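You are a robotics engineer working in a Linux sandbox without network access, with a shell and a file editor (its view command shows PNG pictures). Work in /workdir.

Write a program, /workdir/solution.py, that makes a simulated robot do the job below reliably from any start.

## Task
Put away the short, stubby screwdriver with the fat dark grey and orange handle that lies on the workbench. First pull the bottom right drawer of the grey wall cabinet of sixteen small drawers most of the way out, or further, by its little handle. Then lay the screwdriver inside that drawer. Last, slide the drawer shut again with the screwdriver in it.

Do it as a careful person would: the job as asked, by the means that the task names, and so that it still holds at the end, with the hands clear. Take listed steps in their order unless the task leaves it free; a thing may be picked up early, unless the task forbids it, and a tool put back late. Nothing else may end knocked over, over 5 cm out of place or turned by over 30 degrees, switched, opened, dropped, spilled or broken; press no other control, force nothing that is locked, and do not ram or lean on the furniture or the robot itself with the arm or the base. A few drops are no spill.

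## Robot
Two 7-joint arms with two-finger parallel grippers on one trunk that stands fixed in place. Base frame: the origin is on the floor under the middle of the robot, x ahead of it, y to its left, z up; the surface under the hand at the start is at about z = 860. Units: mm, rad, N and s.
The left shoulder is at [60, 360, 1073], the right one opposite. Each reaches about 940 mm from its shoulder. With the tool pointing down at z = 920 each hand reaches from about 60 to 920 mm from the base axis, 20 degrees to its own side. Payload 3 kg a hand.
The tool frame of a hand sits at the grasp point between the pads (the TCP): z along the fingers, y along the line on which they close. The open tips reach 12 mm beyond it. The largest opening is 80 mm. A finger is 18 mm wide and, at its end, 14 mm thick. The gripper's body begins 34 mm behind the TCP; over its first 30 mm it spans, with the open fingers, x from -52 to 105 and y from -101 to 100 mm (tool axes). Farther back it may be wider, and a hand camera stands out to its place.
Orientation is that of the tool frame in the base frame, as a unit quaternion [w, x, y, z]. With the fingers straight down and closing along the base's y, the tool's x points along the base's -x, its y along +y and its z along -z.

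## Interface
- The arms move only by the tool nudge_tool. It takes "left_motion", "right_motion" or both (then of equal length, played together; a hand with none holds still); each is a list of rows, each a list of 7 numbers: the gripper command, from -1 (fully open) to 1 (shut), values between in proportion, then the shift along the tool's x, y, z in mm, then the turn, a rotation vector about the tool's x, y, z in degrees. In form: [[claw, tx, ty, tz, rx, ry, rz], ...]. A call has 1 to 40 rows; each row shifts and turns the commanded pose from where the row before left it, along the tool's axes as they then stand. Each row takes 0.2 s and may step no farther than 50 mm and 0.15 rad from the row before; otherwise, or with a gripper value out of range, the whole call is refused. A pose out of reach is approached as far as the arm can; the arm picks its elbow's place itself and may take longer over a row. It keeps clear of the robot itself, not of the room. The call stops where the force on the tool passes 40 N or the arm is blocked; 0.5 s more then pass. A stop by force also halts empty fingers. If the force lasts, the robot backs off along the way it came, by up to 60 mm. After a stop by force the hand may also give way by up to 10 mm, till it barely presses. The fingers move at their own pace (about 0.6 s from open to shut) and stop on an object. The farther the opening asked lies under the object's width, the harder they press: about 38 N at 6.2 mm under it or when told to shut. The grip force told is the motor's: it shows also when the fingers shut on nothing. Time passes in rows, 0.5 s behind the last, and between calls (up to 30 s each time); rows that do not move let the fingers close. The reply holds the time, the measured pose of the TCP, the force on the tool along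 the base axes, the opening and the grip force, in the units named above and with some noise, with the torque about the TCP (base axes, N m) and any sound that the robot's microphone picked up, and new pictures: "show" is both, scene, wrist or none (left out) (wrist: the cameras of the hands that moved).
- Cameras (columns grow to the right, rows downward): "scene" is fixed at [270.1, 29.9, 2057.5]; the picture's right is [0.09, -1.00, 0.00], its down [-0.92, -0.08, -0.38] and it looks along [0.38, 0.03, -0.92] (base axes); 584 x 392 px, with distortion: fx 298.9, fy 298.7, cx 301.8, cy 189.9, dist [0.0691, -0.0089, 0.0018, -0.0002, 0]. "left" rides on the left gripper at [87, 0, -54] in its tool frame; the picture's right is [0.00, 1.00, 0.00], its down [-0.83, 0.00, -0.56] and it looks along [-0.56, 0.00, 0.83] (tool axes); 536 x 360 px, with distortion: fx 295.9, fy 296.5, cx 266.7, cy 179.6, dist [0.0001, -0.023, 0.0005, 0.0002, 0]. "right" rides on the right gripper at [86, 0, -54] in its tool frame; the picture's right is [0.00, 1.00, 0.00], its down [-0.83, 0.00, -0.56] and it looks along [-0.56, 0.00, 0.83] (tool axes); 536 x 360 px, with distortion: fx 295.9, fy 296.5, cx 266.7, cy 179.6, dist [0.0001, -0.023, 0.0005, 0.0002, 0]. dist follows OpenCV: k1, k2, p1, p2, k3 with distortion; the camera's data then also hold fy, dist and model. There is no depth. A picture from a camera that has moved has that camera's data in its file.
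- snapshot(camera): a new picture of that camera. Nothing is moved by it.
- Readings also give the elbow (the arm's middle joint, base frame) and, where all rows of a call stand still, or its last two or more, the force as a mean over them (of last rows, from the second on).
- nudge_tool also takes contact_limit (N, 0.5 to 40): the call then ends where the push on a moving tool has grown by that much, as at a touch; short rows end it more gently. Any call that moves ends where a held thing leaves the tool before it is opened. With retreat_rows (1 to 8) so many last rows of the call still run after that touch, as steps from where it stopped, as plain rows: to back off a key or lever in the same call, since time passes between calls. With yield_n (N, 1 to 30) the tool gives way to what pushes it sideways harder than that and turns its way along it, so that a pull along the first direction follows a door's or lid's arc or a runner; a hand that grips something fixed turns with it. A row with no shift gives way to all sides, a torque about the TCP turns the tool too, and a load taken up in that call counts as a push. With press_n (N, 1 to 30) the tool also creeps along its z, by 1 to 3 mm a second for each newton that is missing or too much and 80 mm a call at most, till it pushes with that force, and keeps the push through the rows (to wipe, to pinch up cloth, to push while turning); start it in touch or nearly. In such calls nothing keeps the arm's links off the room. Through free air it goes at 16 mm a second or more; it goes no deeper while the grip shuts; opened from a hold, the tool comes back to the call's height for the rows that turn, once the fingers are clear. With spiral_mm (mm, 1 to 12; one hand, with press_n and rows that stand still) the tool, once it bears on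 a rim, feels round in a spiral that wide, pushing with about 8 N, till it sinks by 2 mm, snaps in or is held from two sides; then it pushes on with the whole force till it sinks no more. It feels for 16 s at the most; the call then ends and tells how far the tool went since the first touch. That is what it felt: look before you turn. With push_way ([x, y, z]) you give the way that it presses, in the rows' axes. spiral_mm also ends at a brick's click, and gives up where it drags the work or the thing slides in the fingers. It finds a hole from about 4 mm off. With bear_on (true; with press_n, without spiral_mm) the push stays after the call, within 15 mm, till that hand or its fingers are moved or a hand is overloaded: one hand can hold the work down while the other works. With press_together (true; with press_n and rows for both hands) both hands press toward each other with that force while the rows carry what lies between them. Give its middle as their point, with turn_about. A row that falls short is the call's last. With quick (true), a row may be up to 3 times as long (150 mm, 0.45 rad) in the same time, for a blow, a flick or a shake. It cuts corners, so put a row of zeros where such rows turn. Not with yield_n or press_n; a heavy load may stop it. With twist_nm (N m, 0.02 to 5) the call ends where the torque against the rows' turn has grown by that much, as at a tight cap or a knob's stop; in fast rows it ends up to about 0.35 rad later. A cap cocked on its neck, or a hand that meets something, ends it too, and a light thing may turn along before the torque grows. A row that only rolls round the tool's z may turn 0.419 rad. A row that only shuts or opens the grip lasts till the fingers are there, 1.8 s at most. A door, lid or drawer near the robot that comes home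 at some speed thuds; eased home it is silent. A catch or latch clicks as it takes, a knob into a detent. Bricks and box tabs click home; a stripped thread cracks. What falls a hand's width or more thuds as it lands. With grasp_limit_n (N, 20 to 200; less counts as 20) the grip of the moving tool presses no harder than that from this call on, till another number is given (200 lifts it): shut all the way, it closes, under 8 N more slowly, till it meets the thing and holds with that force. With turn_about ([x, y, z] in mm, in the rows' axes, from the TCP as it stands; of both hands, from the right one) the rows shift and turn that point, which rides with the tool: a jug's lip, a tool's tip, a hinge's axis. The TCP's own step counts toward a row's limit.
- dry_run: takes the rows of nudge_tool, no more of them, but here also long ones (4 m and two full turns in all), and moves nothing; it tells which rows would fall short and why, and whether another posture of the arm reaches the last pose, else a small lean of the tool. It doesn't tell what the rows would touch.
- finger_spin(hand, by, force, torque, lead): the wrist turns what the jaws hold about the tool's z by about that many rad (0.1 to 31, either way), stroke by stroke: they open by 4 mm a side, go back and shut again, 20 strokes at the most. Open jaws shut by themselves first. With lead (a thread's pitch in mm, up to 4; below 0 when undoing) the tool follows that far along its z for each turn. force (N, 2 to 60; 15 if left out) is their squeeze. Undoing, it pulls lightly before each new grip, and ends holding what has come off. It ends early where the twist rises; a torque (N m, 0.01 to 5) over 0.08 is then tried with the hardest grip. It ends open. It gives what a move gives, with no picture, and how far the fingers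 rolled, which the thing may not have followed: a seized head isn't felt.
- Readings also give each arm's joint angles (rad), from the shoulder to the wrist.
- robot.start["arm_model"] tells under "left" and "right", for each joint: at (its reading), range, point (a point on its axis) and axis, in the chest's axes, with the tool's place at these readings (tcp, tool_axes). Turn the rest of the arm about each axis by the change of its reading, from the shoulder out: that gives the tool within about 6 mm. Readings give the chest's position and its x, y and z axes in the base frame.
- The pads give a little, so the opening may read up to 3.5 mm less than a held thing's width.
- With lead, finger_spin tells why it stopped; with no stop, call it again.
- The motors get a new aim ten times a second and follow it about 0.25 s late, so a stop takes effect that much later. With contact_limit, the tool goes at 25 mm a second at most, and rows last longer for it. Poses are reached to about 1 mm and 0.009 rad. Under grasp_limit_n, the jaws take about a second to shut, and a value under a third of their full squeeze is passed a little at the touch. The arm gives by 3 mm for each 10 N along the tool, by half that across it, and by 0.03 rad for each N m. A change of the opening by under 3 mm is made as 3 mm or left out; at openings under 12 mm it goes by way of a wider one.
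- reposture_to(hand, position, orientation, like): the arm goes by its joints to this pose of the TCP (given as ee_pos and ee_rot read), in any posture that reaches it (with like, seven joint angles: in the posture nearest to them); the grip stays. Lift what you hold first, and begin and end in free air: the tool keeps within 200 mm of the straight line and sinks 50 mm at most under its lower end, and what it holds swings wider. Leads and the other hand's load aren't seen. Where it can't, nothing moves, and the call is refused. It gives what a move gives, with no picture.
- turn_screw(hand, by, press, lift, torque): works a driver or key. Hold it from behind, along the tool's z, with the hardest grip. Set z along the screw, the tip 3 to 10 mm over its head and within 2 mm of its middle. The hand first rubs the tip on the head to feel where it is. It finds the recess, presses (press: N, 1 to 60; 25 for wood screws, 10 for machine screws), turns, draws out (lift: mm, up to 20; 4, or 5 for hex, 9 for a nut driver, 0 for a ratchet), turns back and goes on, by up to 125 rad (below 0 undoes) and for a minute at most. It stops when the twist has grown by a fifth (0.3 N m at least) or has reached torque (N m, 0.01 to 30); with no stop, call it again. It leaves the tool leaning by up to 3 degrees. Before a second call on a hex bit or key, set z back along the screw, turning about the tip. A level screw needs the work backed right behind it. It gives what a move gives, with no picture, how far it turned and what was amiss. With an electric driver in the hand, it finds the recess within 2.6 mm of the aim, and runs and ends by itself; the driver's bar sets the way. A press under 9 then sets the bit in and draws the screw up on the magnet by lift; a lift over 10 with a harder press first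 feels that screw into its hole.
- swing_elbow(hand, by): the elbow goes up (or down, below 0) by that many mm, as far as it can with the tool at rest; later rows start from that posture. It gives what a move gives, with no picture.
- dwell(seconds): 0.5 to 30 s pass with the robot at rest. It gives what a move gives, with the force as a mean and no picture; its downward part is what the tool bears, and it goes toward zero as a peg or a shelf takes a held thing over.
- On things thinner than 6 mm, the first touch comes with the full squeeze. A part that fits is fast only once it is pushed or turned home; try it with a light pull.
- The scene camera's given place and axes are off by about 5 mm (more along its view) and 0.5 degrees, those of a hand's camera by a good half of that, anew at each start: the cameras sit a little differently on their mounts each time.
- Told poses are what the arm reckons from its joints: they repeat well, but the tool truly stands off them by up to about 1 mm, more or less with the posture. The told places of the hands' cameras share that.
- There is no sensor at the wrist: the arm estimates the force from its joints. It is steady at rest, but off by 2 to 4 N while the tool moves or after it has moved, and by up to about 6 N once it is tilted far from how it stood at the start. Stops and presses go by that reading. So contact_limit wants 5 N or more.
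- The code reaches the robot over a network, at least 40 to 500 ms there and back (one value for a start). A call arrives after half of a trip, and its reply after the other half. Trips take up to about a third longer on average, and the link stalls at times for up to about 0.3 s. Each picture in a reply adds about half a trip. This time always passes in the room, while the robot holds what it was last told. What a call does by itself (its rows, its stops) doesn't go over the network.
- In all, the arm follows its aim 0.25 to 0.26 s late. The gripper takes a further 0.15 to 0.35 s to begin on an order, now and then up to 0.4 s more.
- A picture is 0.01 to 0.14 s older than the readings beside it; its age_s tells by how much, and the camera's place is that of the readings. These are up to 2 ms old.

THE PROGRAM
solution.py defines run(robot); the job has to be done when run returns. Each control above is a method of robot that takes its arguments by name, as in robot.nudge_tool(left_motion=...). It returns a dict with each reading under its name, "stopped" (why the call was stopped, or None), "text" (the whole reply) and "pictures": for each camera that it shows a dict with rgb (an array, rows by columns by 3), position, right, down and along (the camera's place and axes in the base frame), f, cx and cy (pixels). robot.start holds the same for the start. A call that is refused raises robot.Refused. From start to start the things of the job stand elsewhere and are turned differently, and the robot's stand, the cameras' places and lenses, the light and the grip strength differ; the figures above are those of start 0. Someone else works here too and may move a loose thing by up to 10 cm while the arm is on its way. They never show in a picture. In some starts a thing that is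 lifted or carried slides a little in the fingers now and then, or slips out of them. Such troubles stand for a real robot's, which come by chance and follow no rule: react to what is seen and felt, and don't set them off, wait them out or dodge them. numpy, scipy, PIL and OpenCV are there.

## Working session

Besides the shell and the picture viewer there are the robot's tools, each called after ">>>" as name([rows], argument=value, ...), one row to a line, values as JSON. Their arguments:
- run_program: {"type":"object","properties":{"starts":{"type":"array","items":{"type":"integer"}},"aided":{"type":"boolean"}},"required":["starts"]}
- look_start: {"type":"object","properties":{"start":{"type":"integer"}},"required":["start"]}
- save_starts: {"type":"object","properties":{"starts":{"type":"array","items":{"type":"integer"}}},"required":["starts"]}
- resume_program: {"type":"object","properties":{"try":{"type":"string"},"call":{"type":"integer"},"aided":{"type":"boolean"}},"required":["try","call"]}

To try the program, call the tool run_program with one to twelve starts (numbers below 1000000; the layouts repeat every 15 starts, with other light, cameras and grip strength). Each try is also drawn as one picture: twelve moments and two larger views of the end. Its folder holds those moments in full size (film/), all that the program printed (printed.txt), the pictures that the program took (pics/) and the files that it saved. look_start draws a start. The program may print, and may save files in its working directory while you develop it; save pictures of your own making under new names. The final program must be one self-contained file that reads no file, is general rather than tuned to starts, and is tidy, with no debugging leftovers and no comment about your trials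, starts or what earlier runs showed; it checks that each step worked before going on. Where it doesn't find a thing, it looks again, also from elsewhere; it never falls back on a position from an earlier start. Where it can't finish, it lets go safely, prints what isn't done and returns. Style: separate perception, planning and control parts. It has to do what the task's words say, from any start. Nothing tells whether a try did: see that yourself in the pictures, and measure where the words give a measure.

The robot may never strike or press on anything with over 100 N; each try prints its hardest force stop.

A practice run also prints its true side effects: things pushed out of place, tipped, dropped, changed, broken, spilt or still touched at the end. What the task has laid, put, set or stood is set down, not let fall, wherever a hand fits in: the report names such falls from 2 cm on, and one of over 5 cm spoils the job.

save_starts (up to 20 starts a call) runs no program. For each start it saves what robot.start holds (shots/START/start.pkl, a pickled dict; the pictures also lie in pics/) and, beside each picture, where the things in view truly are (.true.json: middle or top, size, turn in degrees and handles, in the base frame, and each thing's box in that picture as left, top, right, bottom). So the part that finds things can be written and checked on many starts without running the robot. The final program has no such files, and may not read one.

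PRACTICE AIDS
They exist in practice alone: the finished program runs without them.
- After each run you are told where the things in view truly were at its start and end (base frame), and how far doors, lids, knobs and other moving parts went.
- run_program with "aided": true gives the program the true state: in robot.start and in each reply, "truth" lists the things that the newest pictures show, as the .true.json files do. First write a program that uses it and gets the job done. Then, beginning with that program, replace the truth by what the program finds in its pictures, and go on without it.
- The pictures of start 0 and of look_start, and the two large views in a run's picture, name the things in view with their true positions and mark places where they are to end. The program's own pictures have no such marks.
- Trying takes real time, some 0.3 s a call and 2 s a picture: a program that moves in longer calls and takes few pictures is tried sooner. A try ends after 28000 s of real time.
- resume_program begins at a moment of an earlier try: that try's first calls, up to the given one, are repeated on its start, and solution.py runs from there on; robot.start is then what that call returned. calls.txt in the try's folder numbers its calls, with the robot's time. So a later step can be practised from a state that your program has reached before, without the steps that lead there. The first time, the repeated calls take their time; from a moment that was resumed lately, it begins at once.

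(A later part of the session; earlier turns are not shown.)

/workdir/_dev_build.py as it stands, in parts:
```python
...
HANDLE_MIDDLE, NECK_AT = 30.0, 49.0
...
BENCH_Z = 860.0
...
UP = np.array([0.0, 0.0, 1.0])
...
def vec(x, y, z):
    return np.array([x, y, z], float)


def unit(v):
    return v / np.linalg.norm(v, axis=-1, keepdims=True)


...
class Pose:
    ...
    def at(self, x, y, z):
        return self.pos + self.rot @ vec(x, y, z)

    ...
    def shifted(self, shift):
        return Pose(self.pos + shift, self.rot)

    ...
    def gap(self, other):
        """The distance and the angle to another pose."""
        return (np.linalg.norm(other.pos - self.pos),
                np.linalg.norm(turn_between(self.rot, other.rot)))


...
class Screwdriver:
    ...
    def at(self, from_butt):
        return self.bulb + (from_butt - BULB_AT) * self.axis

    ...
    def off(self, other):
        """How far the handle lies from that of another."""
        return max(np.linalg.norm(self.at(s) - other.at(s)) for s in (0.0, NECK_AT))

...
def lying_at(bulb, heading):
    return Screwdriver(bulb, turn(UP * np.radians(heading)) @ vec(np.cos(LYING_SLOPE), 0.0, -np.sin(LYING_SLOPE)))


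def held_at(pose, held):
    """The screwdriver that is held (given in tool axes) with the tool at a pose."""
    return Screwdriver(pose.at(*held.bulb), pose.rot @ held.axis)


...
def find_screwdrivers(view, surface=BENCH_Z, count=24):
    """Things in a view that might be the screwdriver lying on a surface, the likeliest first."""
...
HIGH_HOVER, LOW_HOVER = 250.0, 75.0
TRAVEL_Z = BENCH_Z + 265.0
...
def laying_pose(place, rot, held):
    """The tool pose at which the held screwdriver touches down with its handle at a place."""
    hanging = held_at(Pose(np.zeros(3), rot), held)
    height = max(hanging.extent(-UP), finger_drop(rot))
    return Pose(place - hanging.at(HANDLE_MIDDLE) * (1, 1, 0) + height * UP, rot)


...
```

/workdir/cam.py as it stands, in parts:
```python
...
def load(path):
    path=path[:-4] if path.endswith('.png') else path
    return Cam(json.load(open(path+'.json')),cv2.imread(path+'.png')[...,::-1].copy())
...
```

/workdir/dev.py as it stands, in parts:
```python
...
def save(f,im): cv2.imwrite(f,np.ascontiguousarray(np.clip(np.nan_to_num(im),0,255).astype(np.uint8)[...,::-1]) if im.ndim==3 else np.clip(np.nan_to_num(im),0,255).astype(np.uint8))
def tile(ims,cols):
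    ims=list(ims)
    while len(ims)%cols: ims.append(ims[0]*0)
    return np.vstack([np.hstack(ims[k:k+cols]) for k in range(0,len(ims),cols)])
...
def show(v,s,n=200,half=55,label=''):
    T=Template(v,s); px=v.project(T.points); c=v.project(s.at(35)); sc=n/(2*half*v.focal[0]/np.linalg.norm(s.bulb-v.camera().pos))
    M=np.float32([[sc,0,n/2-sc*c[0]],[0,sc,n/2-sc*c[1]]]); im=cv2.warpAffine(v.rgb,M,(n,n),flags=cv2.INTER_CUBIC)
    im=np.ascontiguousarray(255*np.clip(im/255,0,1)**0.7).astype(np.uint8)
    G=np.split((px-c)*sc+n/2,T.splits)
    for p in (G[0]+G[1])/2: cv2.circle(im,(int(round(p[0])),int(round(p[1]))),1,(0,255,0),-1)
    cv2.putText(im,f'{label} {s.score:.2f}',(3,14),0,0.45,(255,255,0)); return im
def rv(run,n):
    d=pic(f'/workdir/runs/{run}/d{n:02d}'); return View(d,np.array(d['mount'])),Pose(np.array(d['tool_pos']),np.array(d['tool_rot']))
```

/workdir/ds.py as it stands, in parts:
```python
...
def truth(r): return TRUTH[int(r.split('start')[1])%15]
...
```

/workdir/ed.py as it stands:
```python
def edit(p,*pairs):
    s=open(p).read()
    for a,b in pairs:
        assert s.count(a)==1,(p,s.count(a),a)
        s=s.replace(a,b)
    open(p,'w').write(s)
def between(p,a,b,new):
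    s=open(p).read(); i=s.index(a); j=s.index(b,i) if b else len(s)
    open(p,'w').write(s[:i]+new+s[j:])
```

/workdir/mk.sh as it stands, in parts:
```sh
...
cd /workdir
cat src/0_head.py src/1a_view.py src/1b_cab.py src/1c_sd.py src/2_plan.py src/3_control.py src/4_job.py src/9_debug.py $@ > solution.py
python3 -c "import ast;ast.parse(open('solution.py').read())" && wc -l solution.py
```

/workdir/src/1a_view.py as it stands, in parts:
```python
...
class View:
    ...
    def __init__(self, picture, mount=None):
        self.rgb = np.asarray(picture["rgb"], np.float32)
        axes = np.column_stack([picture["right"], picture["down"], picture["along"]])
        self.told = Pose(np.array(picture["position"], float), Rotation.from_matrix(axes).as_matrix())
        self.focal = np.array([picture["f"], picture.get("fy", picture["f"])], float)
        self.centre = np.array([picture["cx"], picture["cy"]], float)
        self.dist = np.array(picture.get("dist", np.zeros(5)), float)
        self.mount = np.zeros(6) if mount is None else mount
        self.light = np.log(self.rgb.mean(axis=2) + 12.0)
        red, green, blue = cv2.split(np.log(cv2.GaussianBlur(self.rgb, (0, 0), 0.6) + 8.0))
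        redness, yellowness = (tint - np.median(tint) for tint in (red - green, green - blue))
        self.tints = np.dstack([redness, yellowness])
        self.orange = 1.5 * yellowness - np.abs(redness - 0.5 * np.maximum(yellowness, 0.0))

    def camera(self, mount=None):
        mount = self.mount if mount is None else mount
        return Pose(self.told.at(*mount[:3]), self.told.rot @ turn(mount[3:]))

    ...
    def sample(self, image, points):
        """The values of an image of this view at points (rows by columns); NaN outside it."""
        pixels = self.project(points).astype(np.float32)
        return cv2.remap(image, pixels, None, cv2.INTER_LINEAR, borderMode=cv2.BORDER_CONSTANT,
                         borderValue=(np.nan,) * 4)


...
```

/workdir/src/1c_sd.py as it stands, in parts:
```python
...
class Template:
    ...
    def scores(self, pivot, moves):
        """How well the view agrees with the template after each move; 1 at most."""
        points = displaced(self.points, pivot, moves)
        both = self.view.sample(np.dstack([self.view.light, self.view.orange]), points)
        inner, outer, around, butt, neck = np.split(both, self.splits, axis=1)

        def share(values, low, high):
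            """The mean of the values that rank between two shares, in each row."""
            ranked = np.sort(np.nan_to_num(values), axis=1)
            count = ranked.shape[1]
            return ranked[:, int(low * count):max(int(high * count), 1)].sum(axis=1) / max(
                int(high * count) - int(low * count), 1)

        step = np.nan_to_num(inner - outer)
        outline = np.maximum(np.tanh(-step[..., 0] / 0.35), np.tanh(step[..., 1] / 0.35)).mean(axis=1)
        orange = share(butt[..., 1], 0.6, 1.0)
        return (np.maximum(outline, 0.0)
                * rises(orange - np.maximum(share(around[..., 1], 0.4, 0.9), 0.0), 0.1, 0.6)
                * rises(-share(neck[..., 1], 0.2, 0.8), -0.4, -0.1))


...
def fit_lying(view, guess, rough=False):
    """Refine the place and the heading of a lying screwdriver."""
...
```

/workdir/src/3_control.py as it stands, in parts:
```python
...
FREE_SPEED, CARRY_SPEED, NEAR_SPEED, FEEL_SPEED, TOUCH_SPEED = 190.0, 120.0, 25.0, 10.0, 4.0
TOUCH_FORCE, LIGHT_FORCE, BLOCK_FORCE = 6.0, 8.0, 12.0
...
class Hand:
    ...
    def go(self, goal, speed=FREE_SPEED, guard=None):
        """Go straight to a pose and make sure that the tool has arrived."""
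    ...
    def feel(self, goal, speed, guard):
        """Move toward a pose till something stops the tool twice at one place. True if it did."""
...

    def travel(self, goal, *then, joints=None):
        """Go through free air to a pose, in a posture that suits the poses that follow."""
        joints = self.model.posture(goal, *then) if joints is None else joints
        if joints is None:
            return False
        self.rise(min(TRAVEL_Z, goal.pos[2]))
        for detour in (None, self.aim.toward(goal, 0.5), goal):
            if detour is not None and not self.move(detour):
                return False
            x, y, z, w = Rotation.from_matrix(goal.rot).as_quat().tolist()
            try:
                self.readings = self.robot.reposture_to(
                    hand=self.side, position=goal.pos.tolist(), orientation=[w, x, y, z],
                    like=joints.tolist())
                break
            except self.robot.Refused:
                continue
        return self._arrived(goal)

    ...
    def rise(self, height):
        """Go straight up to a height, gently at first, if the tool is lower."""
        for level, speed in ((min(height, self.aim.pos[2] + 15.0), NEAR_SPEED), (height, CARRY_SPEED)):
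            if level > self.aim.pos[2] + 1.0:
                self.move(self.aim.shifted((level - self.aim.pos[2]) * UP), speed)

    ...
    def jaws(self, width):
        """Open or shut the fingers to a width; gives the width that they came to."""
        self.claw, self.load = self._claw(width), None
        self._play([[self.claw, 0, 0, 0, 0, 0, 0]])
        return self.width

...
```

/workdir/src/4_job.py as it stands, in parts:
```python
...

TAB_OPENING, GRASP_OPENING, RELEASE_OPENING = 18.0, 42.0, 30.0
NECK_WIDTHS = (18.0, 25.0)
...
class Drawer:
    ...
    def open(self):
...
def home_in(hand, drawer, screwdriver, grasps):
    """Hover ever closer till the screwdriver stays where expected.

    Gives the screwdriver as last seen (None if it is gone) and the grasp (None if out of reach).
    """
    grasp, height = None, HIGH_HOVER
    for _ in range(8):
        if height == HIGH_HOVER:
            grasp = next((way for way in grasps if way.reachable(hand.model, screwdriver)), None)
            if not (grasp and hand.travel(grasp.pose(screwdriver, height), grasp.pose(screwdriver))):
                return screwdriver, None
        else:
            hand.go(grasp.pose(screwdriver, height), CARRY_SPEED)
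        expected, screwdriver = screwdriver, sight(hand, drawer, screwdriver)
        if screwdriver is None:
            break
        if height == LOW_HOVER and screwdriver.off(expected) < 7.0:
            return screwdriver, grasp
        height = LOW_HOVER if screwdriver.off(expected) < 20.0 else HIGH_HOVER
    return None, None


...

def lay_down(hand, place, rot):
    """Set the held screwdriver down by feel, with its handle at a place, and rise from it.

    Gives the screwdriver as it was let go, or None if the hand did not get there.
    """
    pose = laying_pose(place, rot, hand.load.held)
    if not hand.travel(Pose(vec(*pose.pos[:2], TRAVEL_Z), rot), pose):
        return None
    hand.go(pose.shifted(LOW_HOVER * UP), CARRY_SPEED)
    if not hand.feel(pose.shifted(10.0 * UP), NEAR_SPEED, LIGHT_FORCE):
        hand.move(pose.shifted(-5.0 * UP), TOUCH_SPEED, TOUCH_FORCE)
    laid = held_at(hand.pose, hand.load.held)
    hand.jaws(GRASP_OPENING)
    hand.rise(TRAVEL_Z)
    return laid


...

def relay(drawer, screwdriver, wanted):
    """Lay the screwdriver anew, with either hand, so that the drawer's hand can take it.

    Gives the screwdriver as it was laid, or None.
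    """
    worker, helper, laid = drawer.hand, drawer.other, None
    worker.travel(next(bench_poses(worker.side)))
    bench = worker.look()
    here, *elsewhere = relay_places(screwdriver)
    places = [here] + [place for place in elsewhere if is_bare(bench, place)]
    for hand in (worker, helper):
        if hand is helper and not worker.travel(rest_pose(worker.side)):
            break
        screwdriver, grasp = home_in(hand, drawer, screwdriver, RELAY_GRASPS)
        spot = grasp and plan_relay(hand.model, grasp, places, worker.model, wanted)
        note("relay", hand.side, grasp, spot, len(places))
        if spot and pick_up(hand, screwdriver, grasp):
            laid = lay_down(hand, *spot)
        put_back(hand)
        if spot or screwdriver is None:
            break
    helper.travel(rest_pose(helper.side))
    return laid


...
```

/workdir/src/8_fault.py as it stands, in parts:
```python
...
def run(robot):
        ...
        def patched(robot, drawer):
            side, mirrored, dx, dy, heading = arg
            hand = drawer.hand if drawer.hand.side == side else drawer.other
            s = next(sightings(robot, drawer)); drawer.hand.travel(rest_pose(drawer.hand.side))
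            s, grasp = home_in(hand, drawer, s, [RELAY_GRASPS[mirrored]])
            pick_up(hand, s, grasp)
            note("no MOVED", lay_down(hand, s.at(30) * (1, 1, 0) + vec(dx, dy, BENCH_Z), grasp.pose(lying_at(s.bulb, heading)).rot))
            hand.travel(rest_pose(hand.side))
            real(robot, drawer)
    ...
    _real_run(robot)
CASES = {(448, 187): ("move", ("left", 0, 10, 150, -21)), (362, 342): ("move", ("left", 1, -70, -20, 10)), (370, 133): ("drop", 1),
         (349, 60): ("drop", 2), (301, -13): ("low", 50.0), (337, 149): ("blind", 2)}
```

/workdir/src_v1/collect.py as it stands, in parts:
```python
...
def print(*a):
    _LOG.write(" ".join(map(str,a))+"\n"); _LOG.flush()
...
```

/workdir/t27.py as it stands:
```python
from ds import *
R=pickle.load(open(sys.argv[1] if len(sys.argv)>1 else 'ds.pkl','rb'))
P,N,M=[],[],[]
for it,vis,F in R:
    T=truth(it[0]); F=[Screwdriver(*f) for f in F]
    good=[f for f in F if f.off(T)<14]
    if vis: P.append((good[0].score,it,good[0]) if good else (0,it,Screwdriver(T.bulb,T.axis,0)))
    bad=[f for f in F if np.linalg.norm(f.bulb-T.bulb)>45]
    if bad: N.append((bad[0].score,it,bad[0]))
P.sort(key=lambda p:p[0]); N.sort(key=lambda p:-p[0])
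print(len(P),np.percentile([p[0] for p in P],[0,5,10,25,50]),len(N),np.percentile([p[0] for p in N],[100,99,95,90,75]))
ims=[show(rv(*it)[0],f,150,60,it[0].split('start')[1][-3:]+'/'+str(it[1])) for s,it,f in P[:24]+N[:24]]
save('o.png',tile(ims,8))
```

>>> run_program(starts=[0,4,11,13,8,12], aided=true)

```text
start 0: the program ran to its end; ended at 238 s after 112 calls; force stops 0; side effects: none; picture: runs/014_start0/film.png
truly, at the start (base frame, mm): bottom right small parts cabinet drawer middle [964.0, -56.0, 1199.0], slid to 0.0 (shut 0.0, open 125.0); stubby screwdriver middle [448.0, 187.0, 872.0], turned -21.0 degrees; bottom right small parts cabinet drawer inside top [965.0, -56.0, 1182.0], turned -90.0 degrees
truly, at the end (base frame, mm): bottom right small parts cabinet drawer middle [839.0, -56.0, 1199.0], slid to 124.8 (shut 0.0, open 125.0); stubby screwdriver middle [464.0, 345.0, 872.0], turned -25.0 degrees; bottom right small parts cabinet drawer inside top [841.0, -56.0, 1182.0], turned -90.0 degrees; big screwdriver middle [255.0, 492.0, 896.0], turned -172.0 degrees; oak chisel middle [288.0, 566.0, 901.0], turned 21.0 degrees; orange pliers middle [312.0, 594.0, 899.0], turned -155.0 degrees; maroon screwdriver middle [276.0, 512.0, 889.0], turned -172.0 degrees; orange pliers handle middle [294.0, 594.0, 898.0], turned to 0.0 degrees (shut 0.0, open 28.0); rusty bolster middle [312.0, 626.0, 906.0], turned 178.0 degrees; ash tool handle middle [165.0, 583.0, 890.0], turned -81.0 degrees; split chisel handle middle [215.0, 521.0, 884.0], turned 6.0 degrees; long chisel middle [298.0, 492.0, 887.0], turned 180.0 degrees; striped screwdriver middle [157.0, 707.0, 930.0], turned 175.0 degrees
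truly, parts that move: bottom right small parts cabinet drawer slides from 0 (shut) to 125 (open) mm: 0 at the start, 0 to 124.8 on the way, 124.8 at the end; right screw turns from -1080 (shut) to 0 (open) degrees: 0 at the start, 0 to 0 on the way, 0 at the end; left screw turns from -1080 (shut) to 0 (open) degrees: -1080 at the start, -1080 to -1080 on the way, -1080 at the end; orange pliers handle turns from 0 (shut) to 28 (open) degrees: 0 at the start, 0 to 0 on the way, 0 at the end; second right small parts cabinet drawer slides from 0 (shut) to 125 (open) mm: 0 at the start, 0 to 0 on the way, 0 at the end; top right small parts cabinet drawer slides from 0 (shut) to 125 (open) mm: 0 at the start, 0 to 0 on the way, 0 at the end; third right small parts cabinet drawer slides from 0 (shut) to 125 (open) mm: 0 at the start, 0 to 0 on the way, 0 at the end; second third small parts cabinet drawer slides from 0 (shut) to 125 (open) mm: 0 at the start, 0 to 0 on the way, 0 at the end
Stopped: the screwdriver could not be found, taken or laid in. Not done: lay the screwdriver in it; slide the drawer shut.

start 4: the program crashed; ended at 74 s after 31 calls; force stops 0; side effects: none; picture: runs/014_start4/film.png
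truly, at the start (base frame, mm): bottom right small parts cabinet drawer middle [914.0, 94.0, 1199.0], slid to 0.0 (shut 0.0, open 125.0); stubby screwdriver middle [362.0, 342.0, 872.0], turned 25.0 degrees; bottom right small parts cabinet drawer inside top [916.0, 94.0, 1182.0], turned -90.0 degrees
truly, at the end (base frame, mm): bottom right small parts cabinet drawer middle [789.0, 94.0, 1199.0], slid to 124.8 (shut 0.0, open 125.0); stubby screwdriver middle [362.0, 342.0, 872.0], turned 25.0 degrees; bottom right small parts cabinet drawer inside top [791.0, 94.0, 1182.0], turned -90.0 degrees
truly, parts that move: bottom right small parts cabinet drawer slides from 0 (shut) to 125 (open) mm: 0 at the start, 0 to 124.8 on the way, 124.8 at the end; second third small parts cabinet drawer slides from 0 (shut) to 125 (open) mm: 0 at the start, 0 to 0 on the way, 0 at the end; third third small parts cabinet drawer slides from 0 (shut) to 125 (open) mm: 0 at the start, 0 to 0 on the way, 0 at the end; top third small parts cabinet drawer slides from 0 (shut) to 125 (open) mm: 0 at the start, 0 to 0 on the way, 0 at the end; second second small parts cabinet drawer slides from 0 (shut) to 125 (open) mm: 0 at the start, 0 to 0 on the way, 0 at the end; third second small parts cabinet drawer slides from 0 (shut) to 125 (open) mm: 0 at the start, 0 to 0 on the way, 0 at the end; second right small parts cabinet drawer slides from 0 (shut) to 125 (open) mm: 0 at the start, 0 to 0 on the way, 0 at the end; third right small parts cabinet drawer slides from 0 (shut) to 125 (open) mm: 0 at the start, 0 to 0 on the way, 0 at the end
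Traceback (most recent call last):
  File "solution.py", line 1459, in run
    _real_run(robot)
    ~~~~~~~~~^^^^^^^
  File "solution.py", line 1387, in run
    stow(robot, drawer)
    ~~~~^^^^^^^^^^^^^^^
  File "solution.py", line 1454, in patched
    pick_up(hand, s, grasp)
    ~~~~~~~^^^^^^^^^^^^^^^^
  File "solution.py", line 1242, in pick_up
    hand.go(grasp.pose(screwdriver, LOW_HOVER), NEAR_SPEED)
            ^^^^^^^^^^
AttributeError: 'NoneType' object has no attribute 'pose'

start 11: the program ran to its end; ended at 402 s after 219 calls; force stops 0; side effects: none; picture: runs/014_start11/film.png
truly, at the start (base frame, mm): bottom right small parts cabinet drawer middle [964.0, 44.0, 1199.0], slid to 0.0 (shut 0.0, open 125.0); stubby screwdriver middle [370.0, 133.0, 872.0], turned 20.0 degrees; bottom right small parts cabinet drawer inside top [966.0, 44.0, 1182.0], turned -90.0 degrees
truly, at the end (base frame, mm): bottom right small parts cabinet drawer middle [839.0, 44.0, 1199.0], slid to 124.8 (shut 0.0, open 125.0); stubby screwdriver middle [500.0, 221.0, 876.0], turned -67.0 degrees; bottom right small parts cabinet drawer inside top [841.0, 44.0, 1182.0], turned -90.0 degrees; big screwdriver middle [255.0, 592.0, 896.0], turned -172.0 degrees
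truly, parts that move: bottom right small parts cabinet drawer slides from 0 (shut) to 125 (open) mm: 0 at the start, 0 to 124.8 on the way, 124.8 at the end; right screw turns from -1080 (shut) to 0 (open) degrees: 0 at the start, 0 to 0 on the way, 0 at the end; second third small parts cabinet drawer slides from 0 (shut) to 125 (open) mm: 0 at the start, 0 to 0 on the way, 0 at the end; top third small parts cabinet drawer slides from 0 (shut) to 125 (open) mm: 0 at the start, 0 to 0 on the way, 0 at the end; second second small parts cabinet drawer slides from 0 (shut) to 125 (open) mm: 0 at the start, 0 to 0 on the way, 0 at the end; third third small parts cabinet drawer slides from 0 (shut) to 125 (open) mm: 0 at the start, 0 to 0 on the way, 0 at the end; top second small parts cabinet drawer slides from 0 (shut) to 125 (open) mm: 0 at the start, 0 to 0 on the way, 0 at the end; third second small parts cabinet drawer slides from 0 (shut) to 125 (open) mm: 0 at the start, 0 to 0 on the way, 0 at the end
Stopped: the screwdriver could not be found, taken or laid in. Not done: lay the screwdriver in it; slide the drawer shut.

start 13: the program ran to its end; ended at 209 s after 94 calls; force stops 0; side effects: screwdriver stubby was dropped, not set down; picture: runs/014_start13/film.png
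truly, at the start (base frame, mm): bottom right small parts cabinet drawer middle [964.0, -56.0, 1199.0], slid to 0.0 (shut 0.0, open 125.0); stubby screwdriver middle [349.0, 60.0, 872.0], turned 43.0 degrees; bottom right small parts cabinet drawer inside top [965.0, -56.0, 1182.0], turned -90.0 degrees
truly, at the end (base frame, mm): bottom right small parts cabinet drawer middle [839.0, -56.0, 1199.0], slid to 124.8 (shut 0.0, open 125.0); stubby screwdriver middle [652.0, -27.0, 872.0], turned 13.0 degrees; bottom right small parts cabinet drawer inside top [841.0, -56.0, 1182.0], turned -90.0 degrees; big screwdriver middle [255.0, 492.0, 896.0], turned -172.0 degrees; oak chisel middle [288.0, 566.0, 901.0], turned 21.0 degrees; orange pliers middle [312.0, 594.0, 899.0], turned -155.0 degrees; maroon screwdriver middle [276.0, 512.0, 889.0], turned -172.0 degrees; orange pliers handle middle [294.0, 594.0, 898.0], turned to 0.0 degrees (shut 0.0, open 28.0); rusty bolster middle [312.0, 626.0, 906.0], turned 178.0 degrees; ash tool handle middle [165.0, 583.0, 890.0], turned -81.0 degrees; split chisel handle middle [215.0, 521.0, 884.0], turned 6.0 degrees; long chisel middle [298.0, 492.0, 887.0], turned 180.0 degrees; striped screwdriver middle [157.0, 707.0, 930.0], turned 175.0 degrees
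truly, parts that move: bottom right small parts cabinet drawer slides from 0 (shut) to 125 (open) mm: 0 at the start, 0 to 124.8 on the way, 124.8 at the end; right screw turns from -1080 (shut) to 0 (open) degrees: 0 at the start, 0 to 0 on the way, 0 at the end; left screw turns from -1080 (shut) to 0 (open) degrees: -1080 at the start, -1080 to -1080 on the way, -1080 at the end; second right small parts cabinet drawer slides from 0 (shut) to 125 (open) mm: 0 at the start, 0 to 0 on the way, 0 at the end; top right small parts cabinet drawer slides from 0 (shut) to 125 (open) mm: 0 at the start, 0 to 0 on the way, 0 at the end; third right small parts cabinet drawer slides from 0 (shut) to 125 (open) mm: 0 at the start, 0 to 0 on the way, 0 at the end; second third small parts cabinet drawer slides from 0 (shut) to 125 (open) mm: 0 at the start, 0 to 0 on the way, 0 at the end; top third small parts cabinet drawer slides from 0 (shut) to 125 (open) mm: 0 at the start, 0 to 0 on the way, 0 at the end
Stopped: the screwdriver could not be found, taken or laid in. Not done: lay the screwdriver in it; slide the drawer shut.

start 8: the program ran to its end; ended at 185 s after 91 calls; force stops 0; side effects: none; picture: runs/014_start8/film.png
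truly, at the start (base frame, mm): bottom right small parts cabinet drawer middle [964.0, 45.0, 1199.0], slid to 0.0 (shut 0.0, open 125.0); stubby screwdriver middle [301.0, -13.0, 872.0], turned -161.0 degrees; bottom right small parts cabinet drawer inside top [966.0, 45.0, 1182.0], turned -90.0 degrees
truly, at the end (base frame, mm): bottom right small parts cabinet drawer middle [964.0, 45.0, 1199.0], slid to -0.0 (shut 0.0, open 125.0); stubby screwdriver middle [962.0, 44.0, 1193.0], turned -1.0 degrees; bottom right small parts cabinet drawer inside top [966.0, 45.0, 1182.0], turned -90.0 degrees
truly, parts that move: bottom right small parts cabinet drawer slides from 0 (shut) to 125 (open) mm: 0 at the start, 0 to 124.8 on the way, -0 at the end; right screw turns from -1080 (shut) to 0 (open) degrees: 0 at the start, 0 to 0 on the way, 0 at the end; second third small parts cabinet drawer slides from 0 (shut) to 125 (open) mm: 0 at the start, 0 to 0 on the way, 0 at the end; top third small parts cabinet drawer slides from 0 (shut) to 125 (open) mm: 0 at the start, 0 to 0 on the way, 0 at the end; second second small parts cabinet drawer slides from 0 (shut) to 125 (open) mm: 0 at the start, 0 to 0 on the way, 0 at the end; top second small parts cabinet drawer slides from 0 (shut) to 125 (open) mm: 0 at the start, 0 to 0 on the way, 0 at the end; third third small parts cabinet drawer slides from 0 (shut) to 125 (open) mm: 0 at the start, 0 to 0 on the way, 0 at the end; third second small parts cabinet drawer slides from 0 (shut) to 125 (open) mm: 0 at the start, 0 to 0 on the way, 0 at the end
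Done: the screwdriver is in the shut drawer.

start 12: the program ran to its end; ended at 197 s after 99 calls; force stops 0; side effects: none; picture: runs/014_start12/film.png
truly, at the start (base frame, mm): bottom right small parts cabinet drawer middle [964.0, -5.0, 1199.0], slid to 0.0 (shut 0.0, open 125.0); stubby screwdriver middle [337.0, 149.0, 872.0], turned 26.0 degrees; bottom right small parts cabinet drawer inside top [966.0, -5.0, 1182.0], turned -90.0 degrees
truly, at the end (base frame, mm): bottom right small parts cabinet drawer middle [964.0, -5.0, 1199.0], slid to -0.0 (shut 0.0, open 125.0); bottom right small parts cabinet drawer inside top [966.0, -5.0, 1182.0], turned -90.0 degrees; big screwdriver middle [255.0, 542.0, 896.0], turned -172.0 degrees; oak chisel middle [288.0, 616.0, 901.0], turned 21.0 degrees; long chisel middle [298.0, 542.0, 887.0], turned 180.0 degrees
truly, parts that move: bottom right small parts cabinet drawer slides from 0 (shut) to 125 (open) mm: 0 at the start, 0 to 124.8 on the way, -0 at the end; right screw turns from -1080 (shut) to 0 (open) degrees: 0 at the start, 0 to 0 on the way, 0 at the end; left screw turns from -1080 (shut) to 0 (open) degrees: -1080 at the start, -1080 to -1080 on the way, -1080 at the end; second right small parts cabinet drawer slides from 0 (shut) to 125 (open) mm: 0 at the start, 0 to 0 on the way, 0 at the end; top right small parts cabinet drawer slides from 0 (shut) to 125 (open) mm: 0 at the start, 0 to 0 on the way, 0 at the end; third right small parts cabinet drawer slides from 0 (shut) to 125 (open) mm: 0 at the start, 0 to 0 on the way, 0 at the end; second third small parts cabinet drawer slides from 0 (shut) to 125 (open) mm: 0 at the start, 0 to 0 on the way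, 0 at the end; top third small parts cabinet drawer slides from 0 (shut) to 125 (open) mm: 0 at the start, 0 to 0 on the way, 0 at the end
Done: the screwdriver is in the shut drawer.
```

```bash
cd /workdir && ./ev.sh runs/014_* | sed 's/ h([^)]*)//g' | cut -c1-900; cat > last.py <<'E'
from dev import *
# pictures given as run:n
ims=[]
for a in sys.argv[2:]:
    r,n=a.split(':'); im=cv2.resize(rv(r,int(n))[0].rgb,(400,269)); im=np.ascontiguousarray(255*np.clip(im/255,0,1)**0.75).astype(np.uint8)
    cv2.putText(im,a.split('start')[1],(3,14),0,0.5,(255,255,0)); ims.append(im)
save('o.png',tile(ims,int(sys.argv[1])))
E
grep -A8 "DROPPED\|MOVED" runs/014_start{0,11,13}/log.txt | grep -o "start[0-9]*\|picture d[0-9]*" | uniq | tr '\n' ' '
```

```text
0: pu124.70 se(421,195,-24,0.85) si(419,199,-22,0.66) si(417,199,-23,0.87) dn0.4 NO MOVED SCREWDRIVER(BULB=([427.72, 348.39, 932.52]), AXIS se(438,355,-39,0.57) RELAY RIGHT NONE NONE 9 si(433,360,-24,0.65) si(432,358,-25,0.69) RELAY LEFT GRASP(TILT=-4.0, MIRRORED=FALSE) (([448.36, 246 dn59.1
11: pu124.50 se(343,125,20,0.93) si(343,125,20,0.91) si(346,119,23,0.71) si(343,124,11,0.65) si(346,120,22,0.73) si(342,124,11,0.66) si(345,120,21,0.73) si(342,123,12,0.65) si(345,120,22,0.72) se(671,341,-147,0.31) NO SIGHT se(343,125,20,0.93) si(343,125,20,0.90) si(342,123,14,0.70) dn-0.6 NO DROPPED [ 373.2  130.6 1124. ] LOST d() or0.01 se(488,252,-61,0.67) si(486,248,-64,0.76) si(487,249,-67,0.64) dn31.3 se(488,248,-63,0.65) si(488,249,-62,0.67) si(488,249,-68,0.65) dn31.3 se(488,249,-64,0.65) si(488,249,-64,0.70) si(488,248,-65,0.72) dn31.1 se(490,248,-62,0.67) si(487,248,-65,0.72) si(488,249,-57,0.68) dn31.2 se(488,248,-66,0.66) si(486,249,-64,0.66) si(489,249,-48,0.46) si(488,248,-67,0.69) NO SIGHT se(672,340,-150,0.35) NO SIGHT se(490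,249,-68,0.69) si(485,249,-60,0.64) NO SIGHT
12: pu124.80 se(310,137,25,0.85) si(309,137,26,0.86) si(309,136,26,0.86) dn-0.6 d(36,-2) NO BLIND d() or0.02 se(311,139,26,0.86) si(310,138,27,0.85) si(310,138,27,0.85) dn-1.0 d(36,-3) d(36,-3) d(36,-3) low2.3 or0.35 sh-0.20 or0.33
13: pu124.80 se(326,40,43,0.90) si(326,40,44,0.89) si(325,39,44,0.87) dn-0.5 d(30,-1) NO DROPPED [ 646.3  -56.2 1289.5] LOST d() or0.03
4: pu124.80 se(335,329,25,0.91)
8: pu124.80 se(330,-2,-157,0.76) si(328,-2,-159,0.88) si(330,-2,-159,0.82) dn-0.2 NO DROPPED [299.1 -14.1 923.9] se(330,-2,-155,0.76) si(329,-2,-158,0.88) si(331,-2,-157,0.79) dn-0.3 d(30,-2) d(30,-2) d(30,-2) low0.6 or0.33 sh-0.10 or0.35
start0 picture d10 start0 picture d11 start0 picture d12 start0 start11 picture d25 start11 picture d26 start13 picture d11 start13 picture d12 
```

```bash
cd /workdir && cat > t35.py <<'E'
from ds import *
ims=[]
for n in (7,8,9,10):
    v,_=rv('014_start11',n); f=find_screwdrivers(v)[0]; ims.append(show(v,f,300,55,f'd{n}'))
A=tile(ims,4)
B=[np.ascontiguousarray(255*np.clip(cv2.resize(rv(r,n)[0].rgb,(400,269))/255,0,1)**0.75).astype(np.uint8) for r,n in (('014_start11',27),('014_start11',28),('014_start13',12),('014_start13',15),('014_start0',13),('014_start0',14))]
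save('o.png',np.vstack([A,tile(B,3)]))
E
python3 t35.py
```

```text
(no output)
```

View /workdir/o.png

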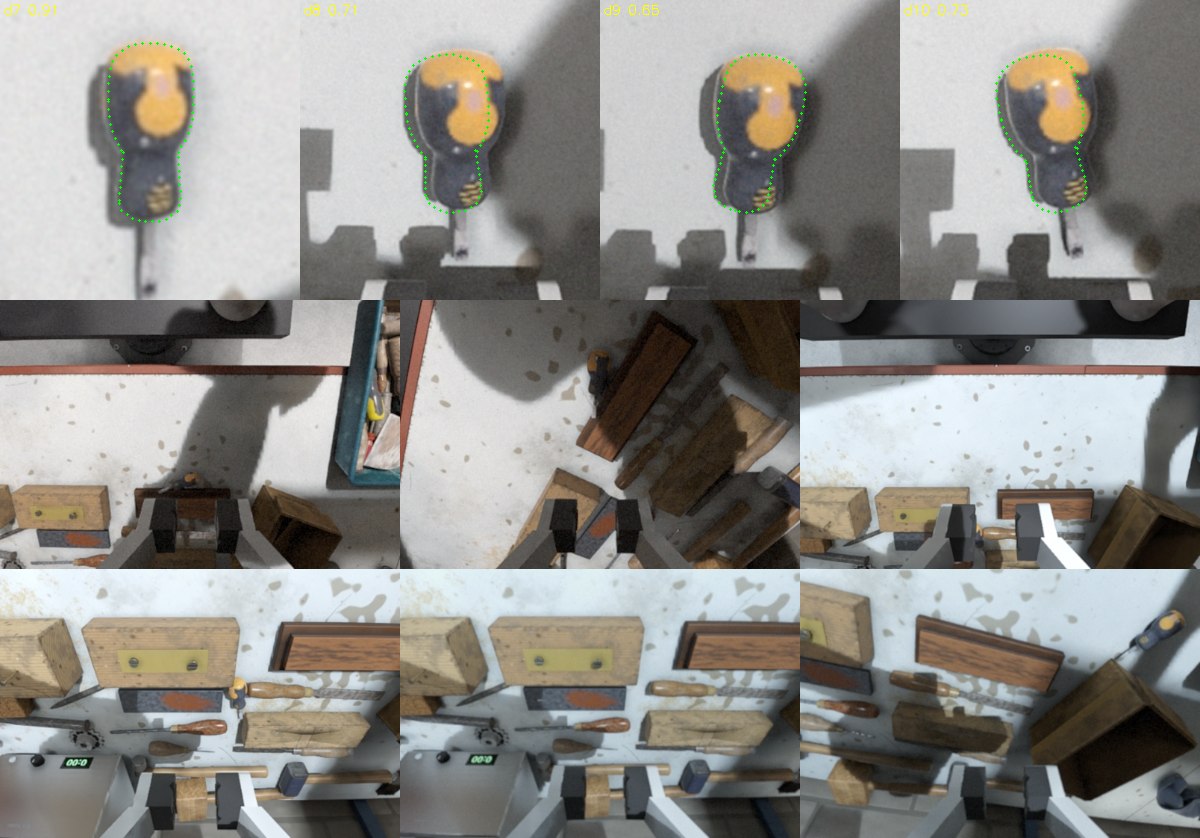

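```bash
cd /workdir && cat > t36.py <<'E'
from ds import *
R=pickle.load(open('ds2.pkl','rb'))
I=[(it,Screwdriver(*[f for f in F if Screwdriver(*f).off(truth(it[0]))<14][0])) for it,vis,F in R if vis and any(Screwdriver(*f).off(truth(it[0]))<14 for f in F) and not (it[0]=='012_start99999' and it[1]>8) and not it[0].startswith('013')]
I+=[(('014_start11',n),truth('014_start11')) for n in range(8,15)]
def job(a):
    it,g=a; v,_=rv(*it); T=truth(it[0]); rng=np.random.default_rng(1)
    F=[fit_lying(v,lying_at(g.bulb*(1,1,0)+vec(*(rng.normal(0,2.5,2)),875),g.heading+rng.normal(0,6))) for _ in range(2)]; f=max(F,key=lambda f:f.score)
    side=unit(np.cross(UP,T.axis)); e=f.at(49)-T.at(49)
    return np.linalg.norm(v.camera().pos-T.bulb),f.score,e@side,e@T.axis,(f.heading-T.heading+180)%360-180
if __name__=='__main__':
    with Pool() as p: X=np.array(p.map(job,I))
    for lo,hi in ((0,190),(190,300),(300,900)):
        Y=X[(X[:,0]>lo)&(X[:,0]<=hi)]
        print(lo,len(Y),'score',np.percentile(Y[:,1],[0,10,50]),*[f"{n} {np.percentile(np.abs(Y[:,k]),[50,90,100])}" for n,k in (('side',2),('along',3),('head',4))])
E
export OMP_NUM_THREADS=1; python3 t36.py; cp src/1c_sd.py /tmp/1c_old.py; cp src/1a_view.py /tmp/1a_old.py
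python3 - <<'E'
from ed import *
edit('src/1c_sd.py',
('''        both = self.view.sample(np.dstack([self.view.light, self.view.orange]), points)
        inner, outer, around, butt, neck = np.split(both, self.splits, axis=1)
''','''        view = self.view
        values = view.sample(np.dstack([view.light, view.orange, view.blue]), points)
        inner, outer, around, butt, neck = np.split(values, self.splits, axis=1)
'''),
('''        step = np.nan_to_num(inner - outer)
        outline = np.maximum(np.tanh(-step[..., 0] / 0.35), np.tanh(step[..., 1] / 0.35)).mean(axis=1)
''','''        edges = np.tanh(np.nan_to_num(inner - outer) / (-0.35, 0.35, 0.07))
        outline = edges.max(axis=2).mean(axis=1)
'''))
edit('src/1a_view.py',('''        self.tints = np''','''        self.blue = cv2.GaussianBlur(np.clip(-yellowness, -0.04, 0.3), (0, 0), 1.0)
        self.tints = np'''))
E
python3 t36.py
```

```text
0 41 score [0.65 0.72 0.84] side [0.75 3.02 4.37] along [1.07 2.6  4.08] head [0.93 2.6  8.86]
190 34 score [0.71 0.74 0.86] side [0.73 1.45 2.33] along [1.07 1.71 2.92] head [0.45 1.6  2.4 ]
300 34 score [0.75 0.78 0.89] side [1.06 2.34 3.84] along [1.31 3.06 4.2 ] head [1.1  4.72 6.23]
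0 41 score [0.78 0.84 0.88] side [0.66 1.2  1.83] along [1.13 2.63 3.34] head [0.84 1.41 2.65]
190 34 score [0.8  0.84 0.88] side [0.76 1.62 2.33] along [1.31 1.81 2.92] head [0.49 1.07 1.96]
300 34 score [0.83 0.87 0.91] side [1.2  2.49 3.6 ] along [1.34 2.93 3.14] head [1.01 2.69 4.55]
```

```bash
cd /workdir && python3 - <<'E'
from ed import *
between('src/4_job.py','def lay_down(','def relay(','''def lay_down(hand, place, rot, leeway):
    """Set the held screwdriver down by feel, with its handle at a place, and rise from it.

    Gives it as it was let go; None, and keeps it, if stopped higher than the leeway allows.
    """
    pose, laid = laying_pose(place, rot, hand.load.held), None
    if hand.travel(Pose(vec(*pose.pos[:2], TRAVEL_Z), rot), pose):
        hand.descend(pose, beyond=5.0)
        if hand.pose.gap(pose)[0] < leeway:
            laid = held_at(hand.pose, hand.load.held)
            hand.jaws(GRASP_OPENING)
        hand.rise(TRAVEL_Z)
    return laid


def put_back(hand):
    """If the hand still has the screwdriver, lay it down where it was taken."""
    if hand.load is not None and hand.holding:
        place = hand.load.origin.at(HANDLE_MIDDLE) * (1, 1, 0) + BENCH_Z * UP
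        lay_down(hand, place, hand.load.taken_at.rot, leeway=50.0)


''')
edit('src/4_job.py',
('laid = lay_down(hand, *spot)','laid = lay_down(hand, *spot, leeway=10.0)'),
('''    hand.go(grasp.pose(screwdriver, LOW_HOVER), NEAR_SPEED)
    for height, speed in ((45.0, NEAR_SPEED), (5.0, FEEL_SPEED), (0.0, TOUCH_SPEED)):
        if hand.feel(grasp.pose(screwdriver, height), speed, LIGHT_FORCE):
            break
''','''    hand.go(grasp.pose(screwdriver, LOW_HOVER), NEAR_SPEED)
    hand.descend(grasp.pose(screwdriver))
'''),
('''            hand.go(grasp.pose(screwdriver, height), CARRY_SPEED)
''','''            hand.go(grasp.pose(screwdriver, (HIGH_HOVER + LOW_HOVER) / 2), CARRY_SPEED)
            if hand.feel(grasp.pose(screwdriver, height), NEAR_SPEED, LIGHT_FORCE):
                break
''') if False else ('18.0, 42.0, 30.0','18.0, 38.0, 30.0'),
('screwdriver.off(expected) < 7.0','screwdriver.off(expected) < 10.0'))
edit('src/3_control.py',
('''    def travel(self''','''    def descend(self, goal, beyond=0.0):
        """Come down on a pose, and so much beyond it, ever more slowly, till a touch."""
        for height, speed in ((45.0, NEAR_SPEED), (5.0, FEEL_SPEED), (-beyond, TOUCH_SPEED)):
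            if self.feel(goal.shifted(height * UP), speed, LIGHT_FORCE):
                return

    def travel(self'''))
edit('src/8_fault.py',('grasp.pose(lying_at(s.bulb, heading)).rot))','grasp.pose(lying_at(s.bulb, heading)).rot, 10.0))'))
between('src/8_fault.py','CASES = {',None,'''CASES = {(337, 149): ("move", ("left", 0, 30, 230, 26)), (362, 342): ("move", ("right", 0, -67, -60, 25)), (370, 133): ("low", 120.0),
         (349, 60): ("drop", 3), (310, -60): ("drop", 1), (352, -31): ("move", ("left", 0, -50, -160, 0))}
''')
E
./mk.sh src/8_fault.py; export OMP_NUM_THREADS=1; python3 ds.py ds4.pkl; python3 t27.py ds4.pkl
```

```text
1465 solution.py
269
157 [0.   0.82 0.84 0.87 0.9 ] 252 [0.51 0.38 0.29 0.25 0.19]
```

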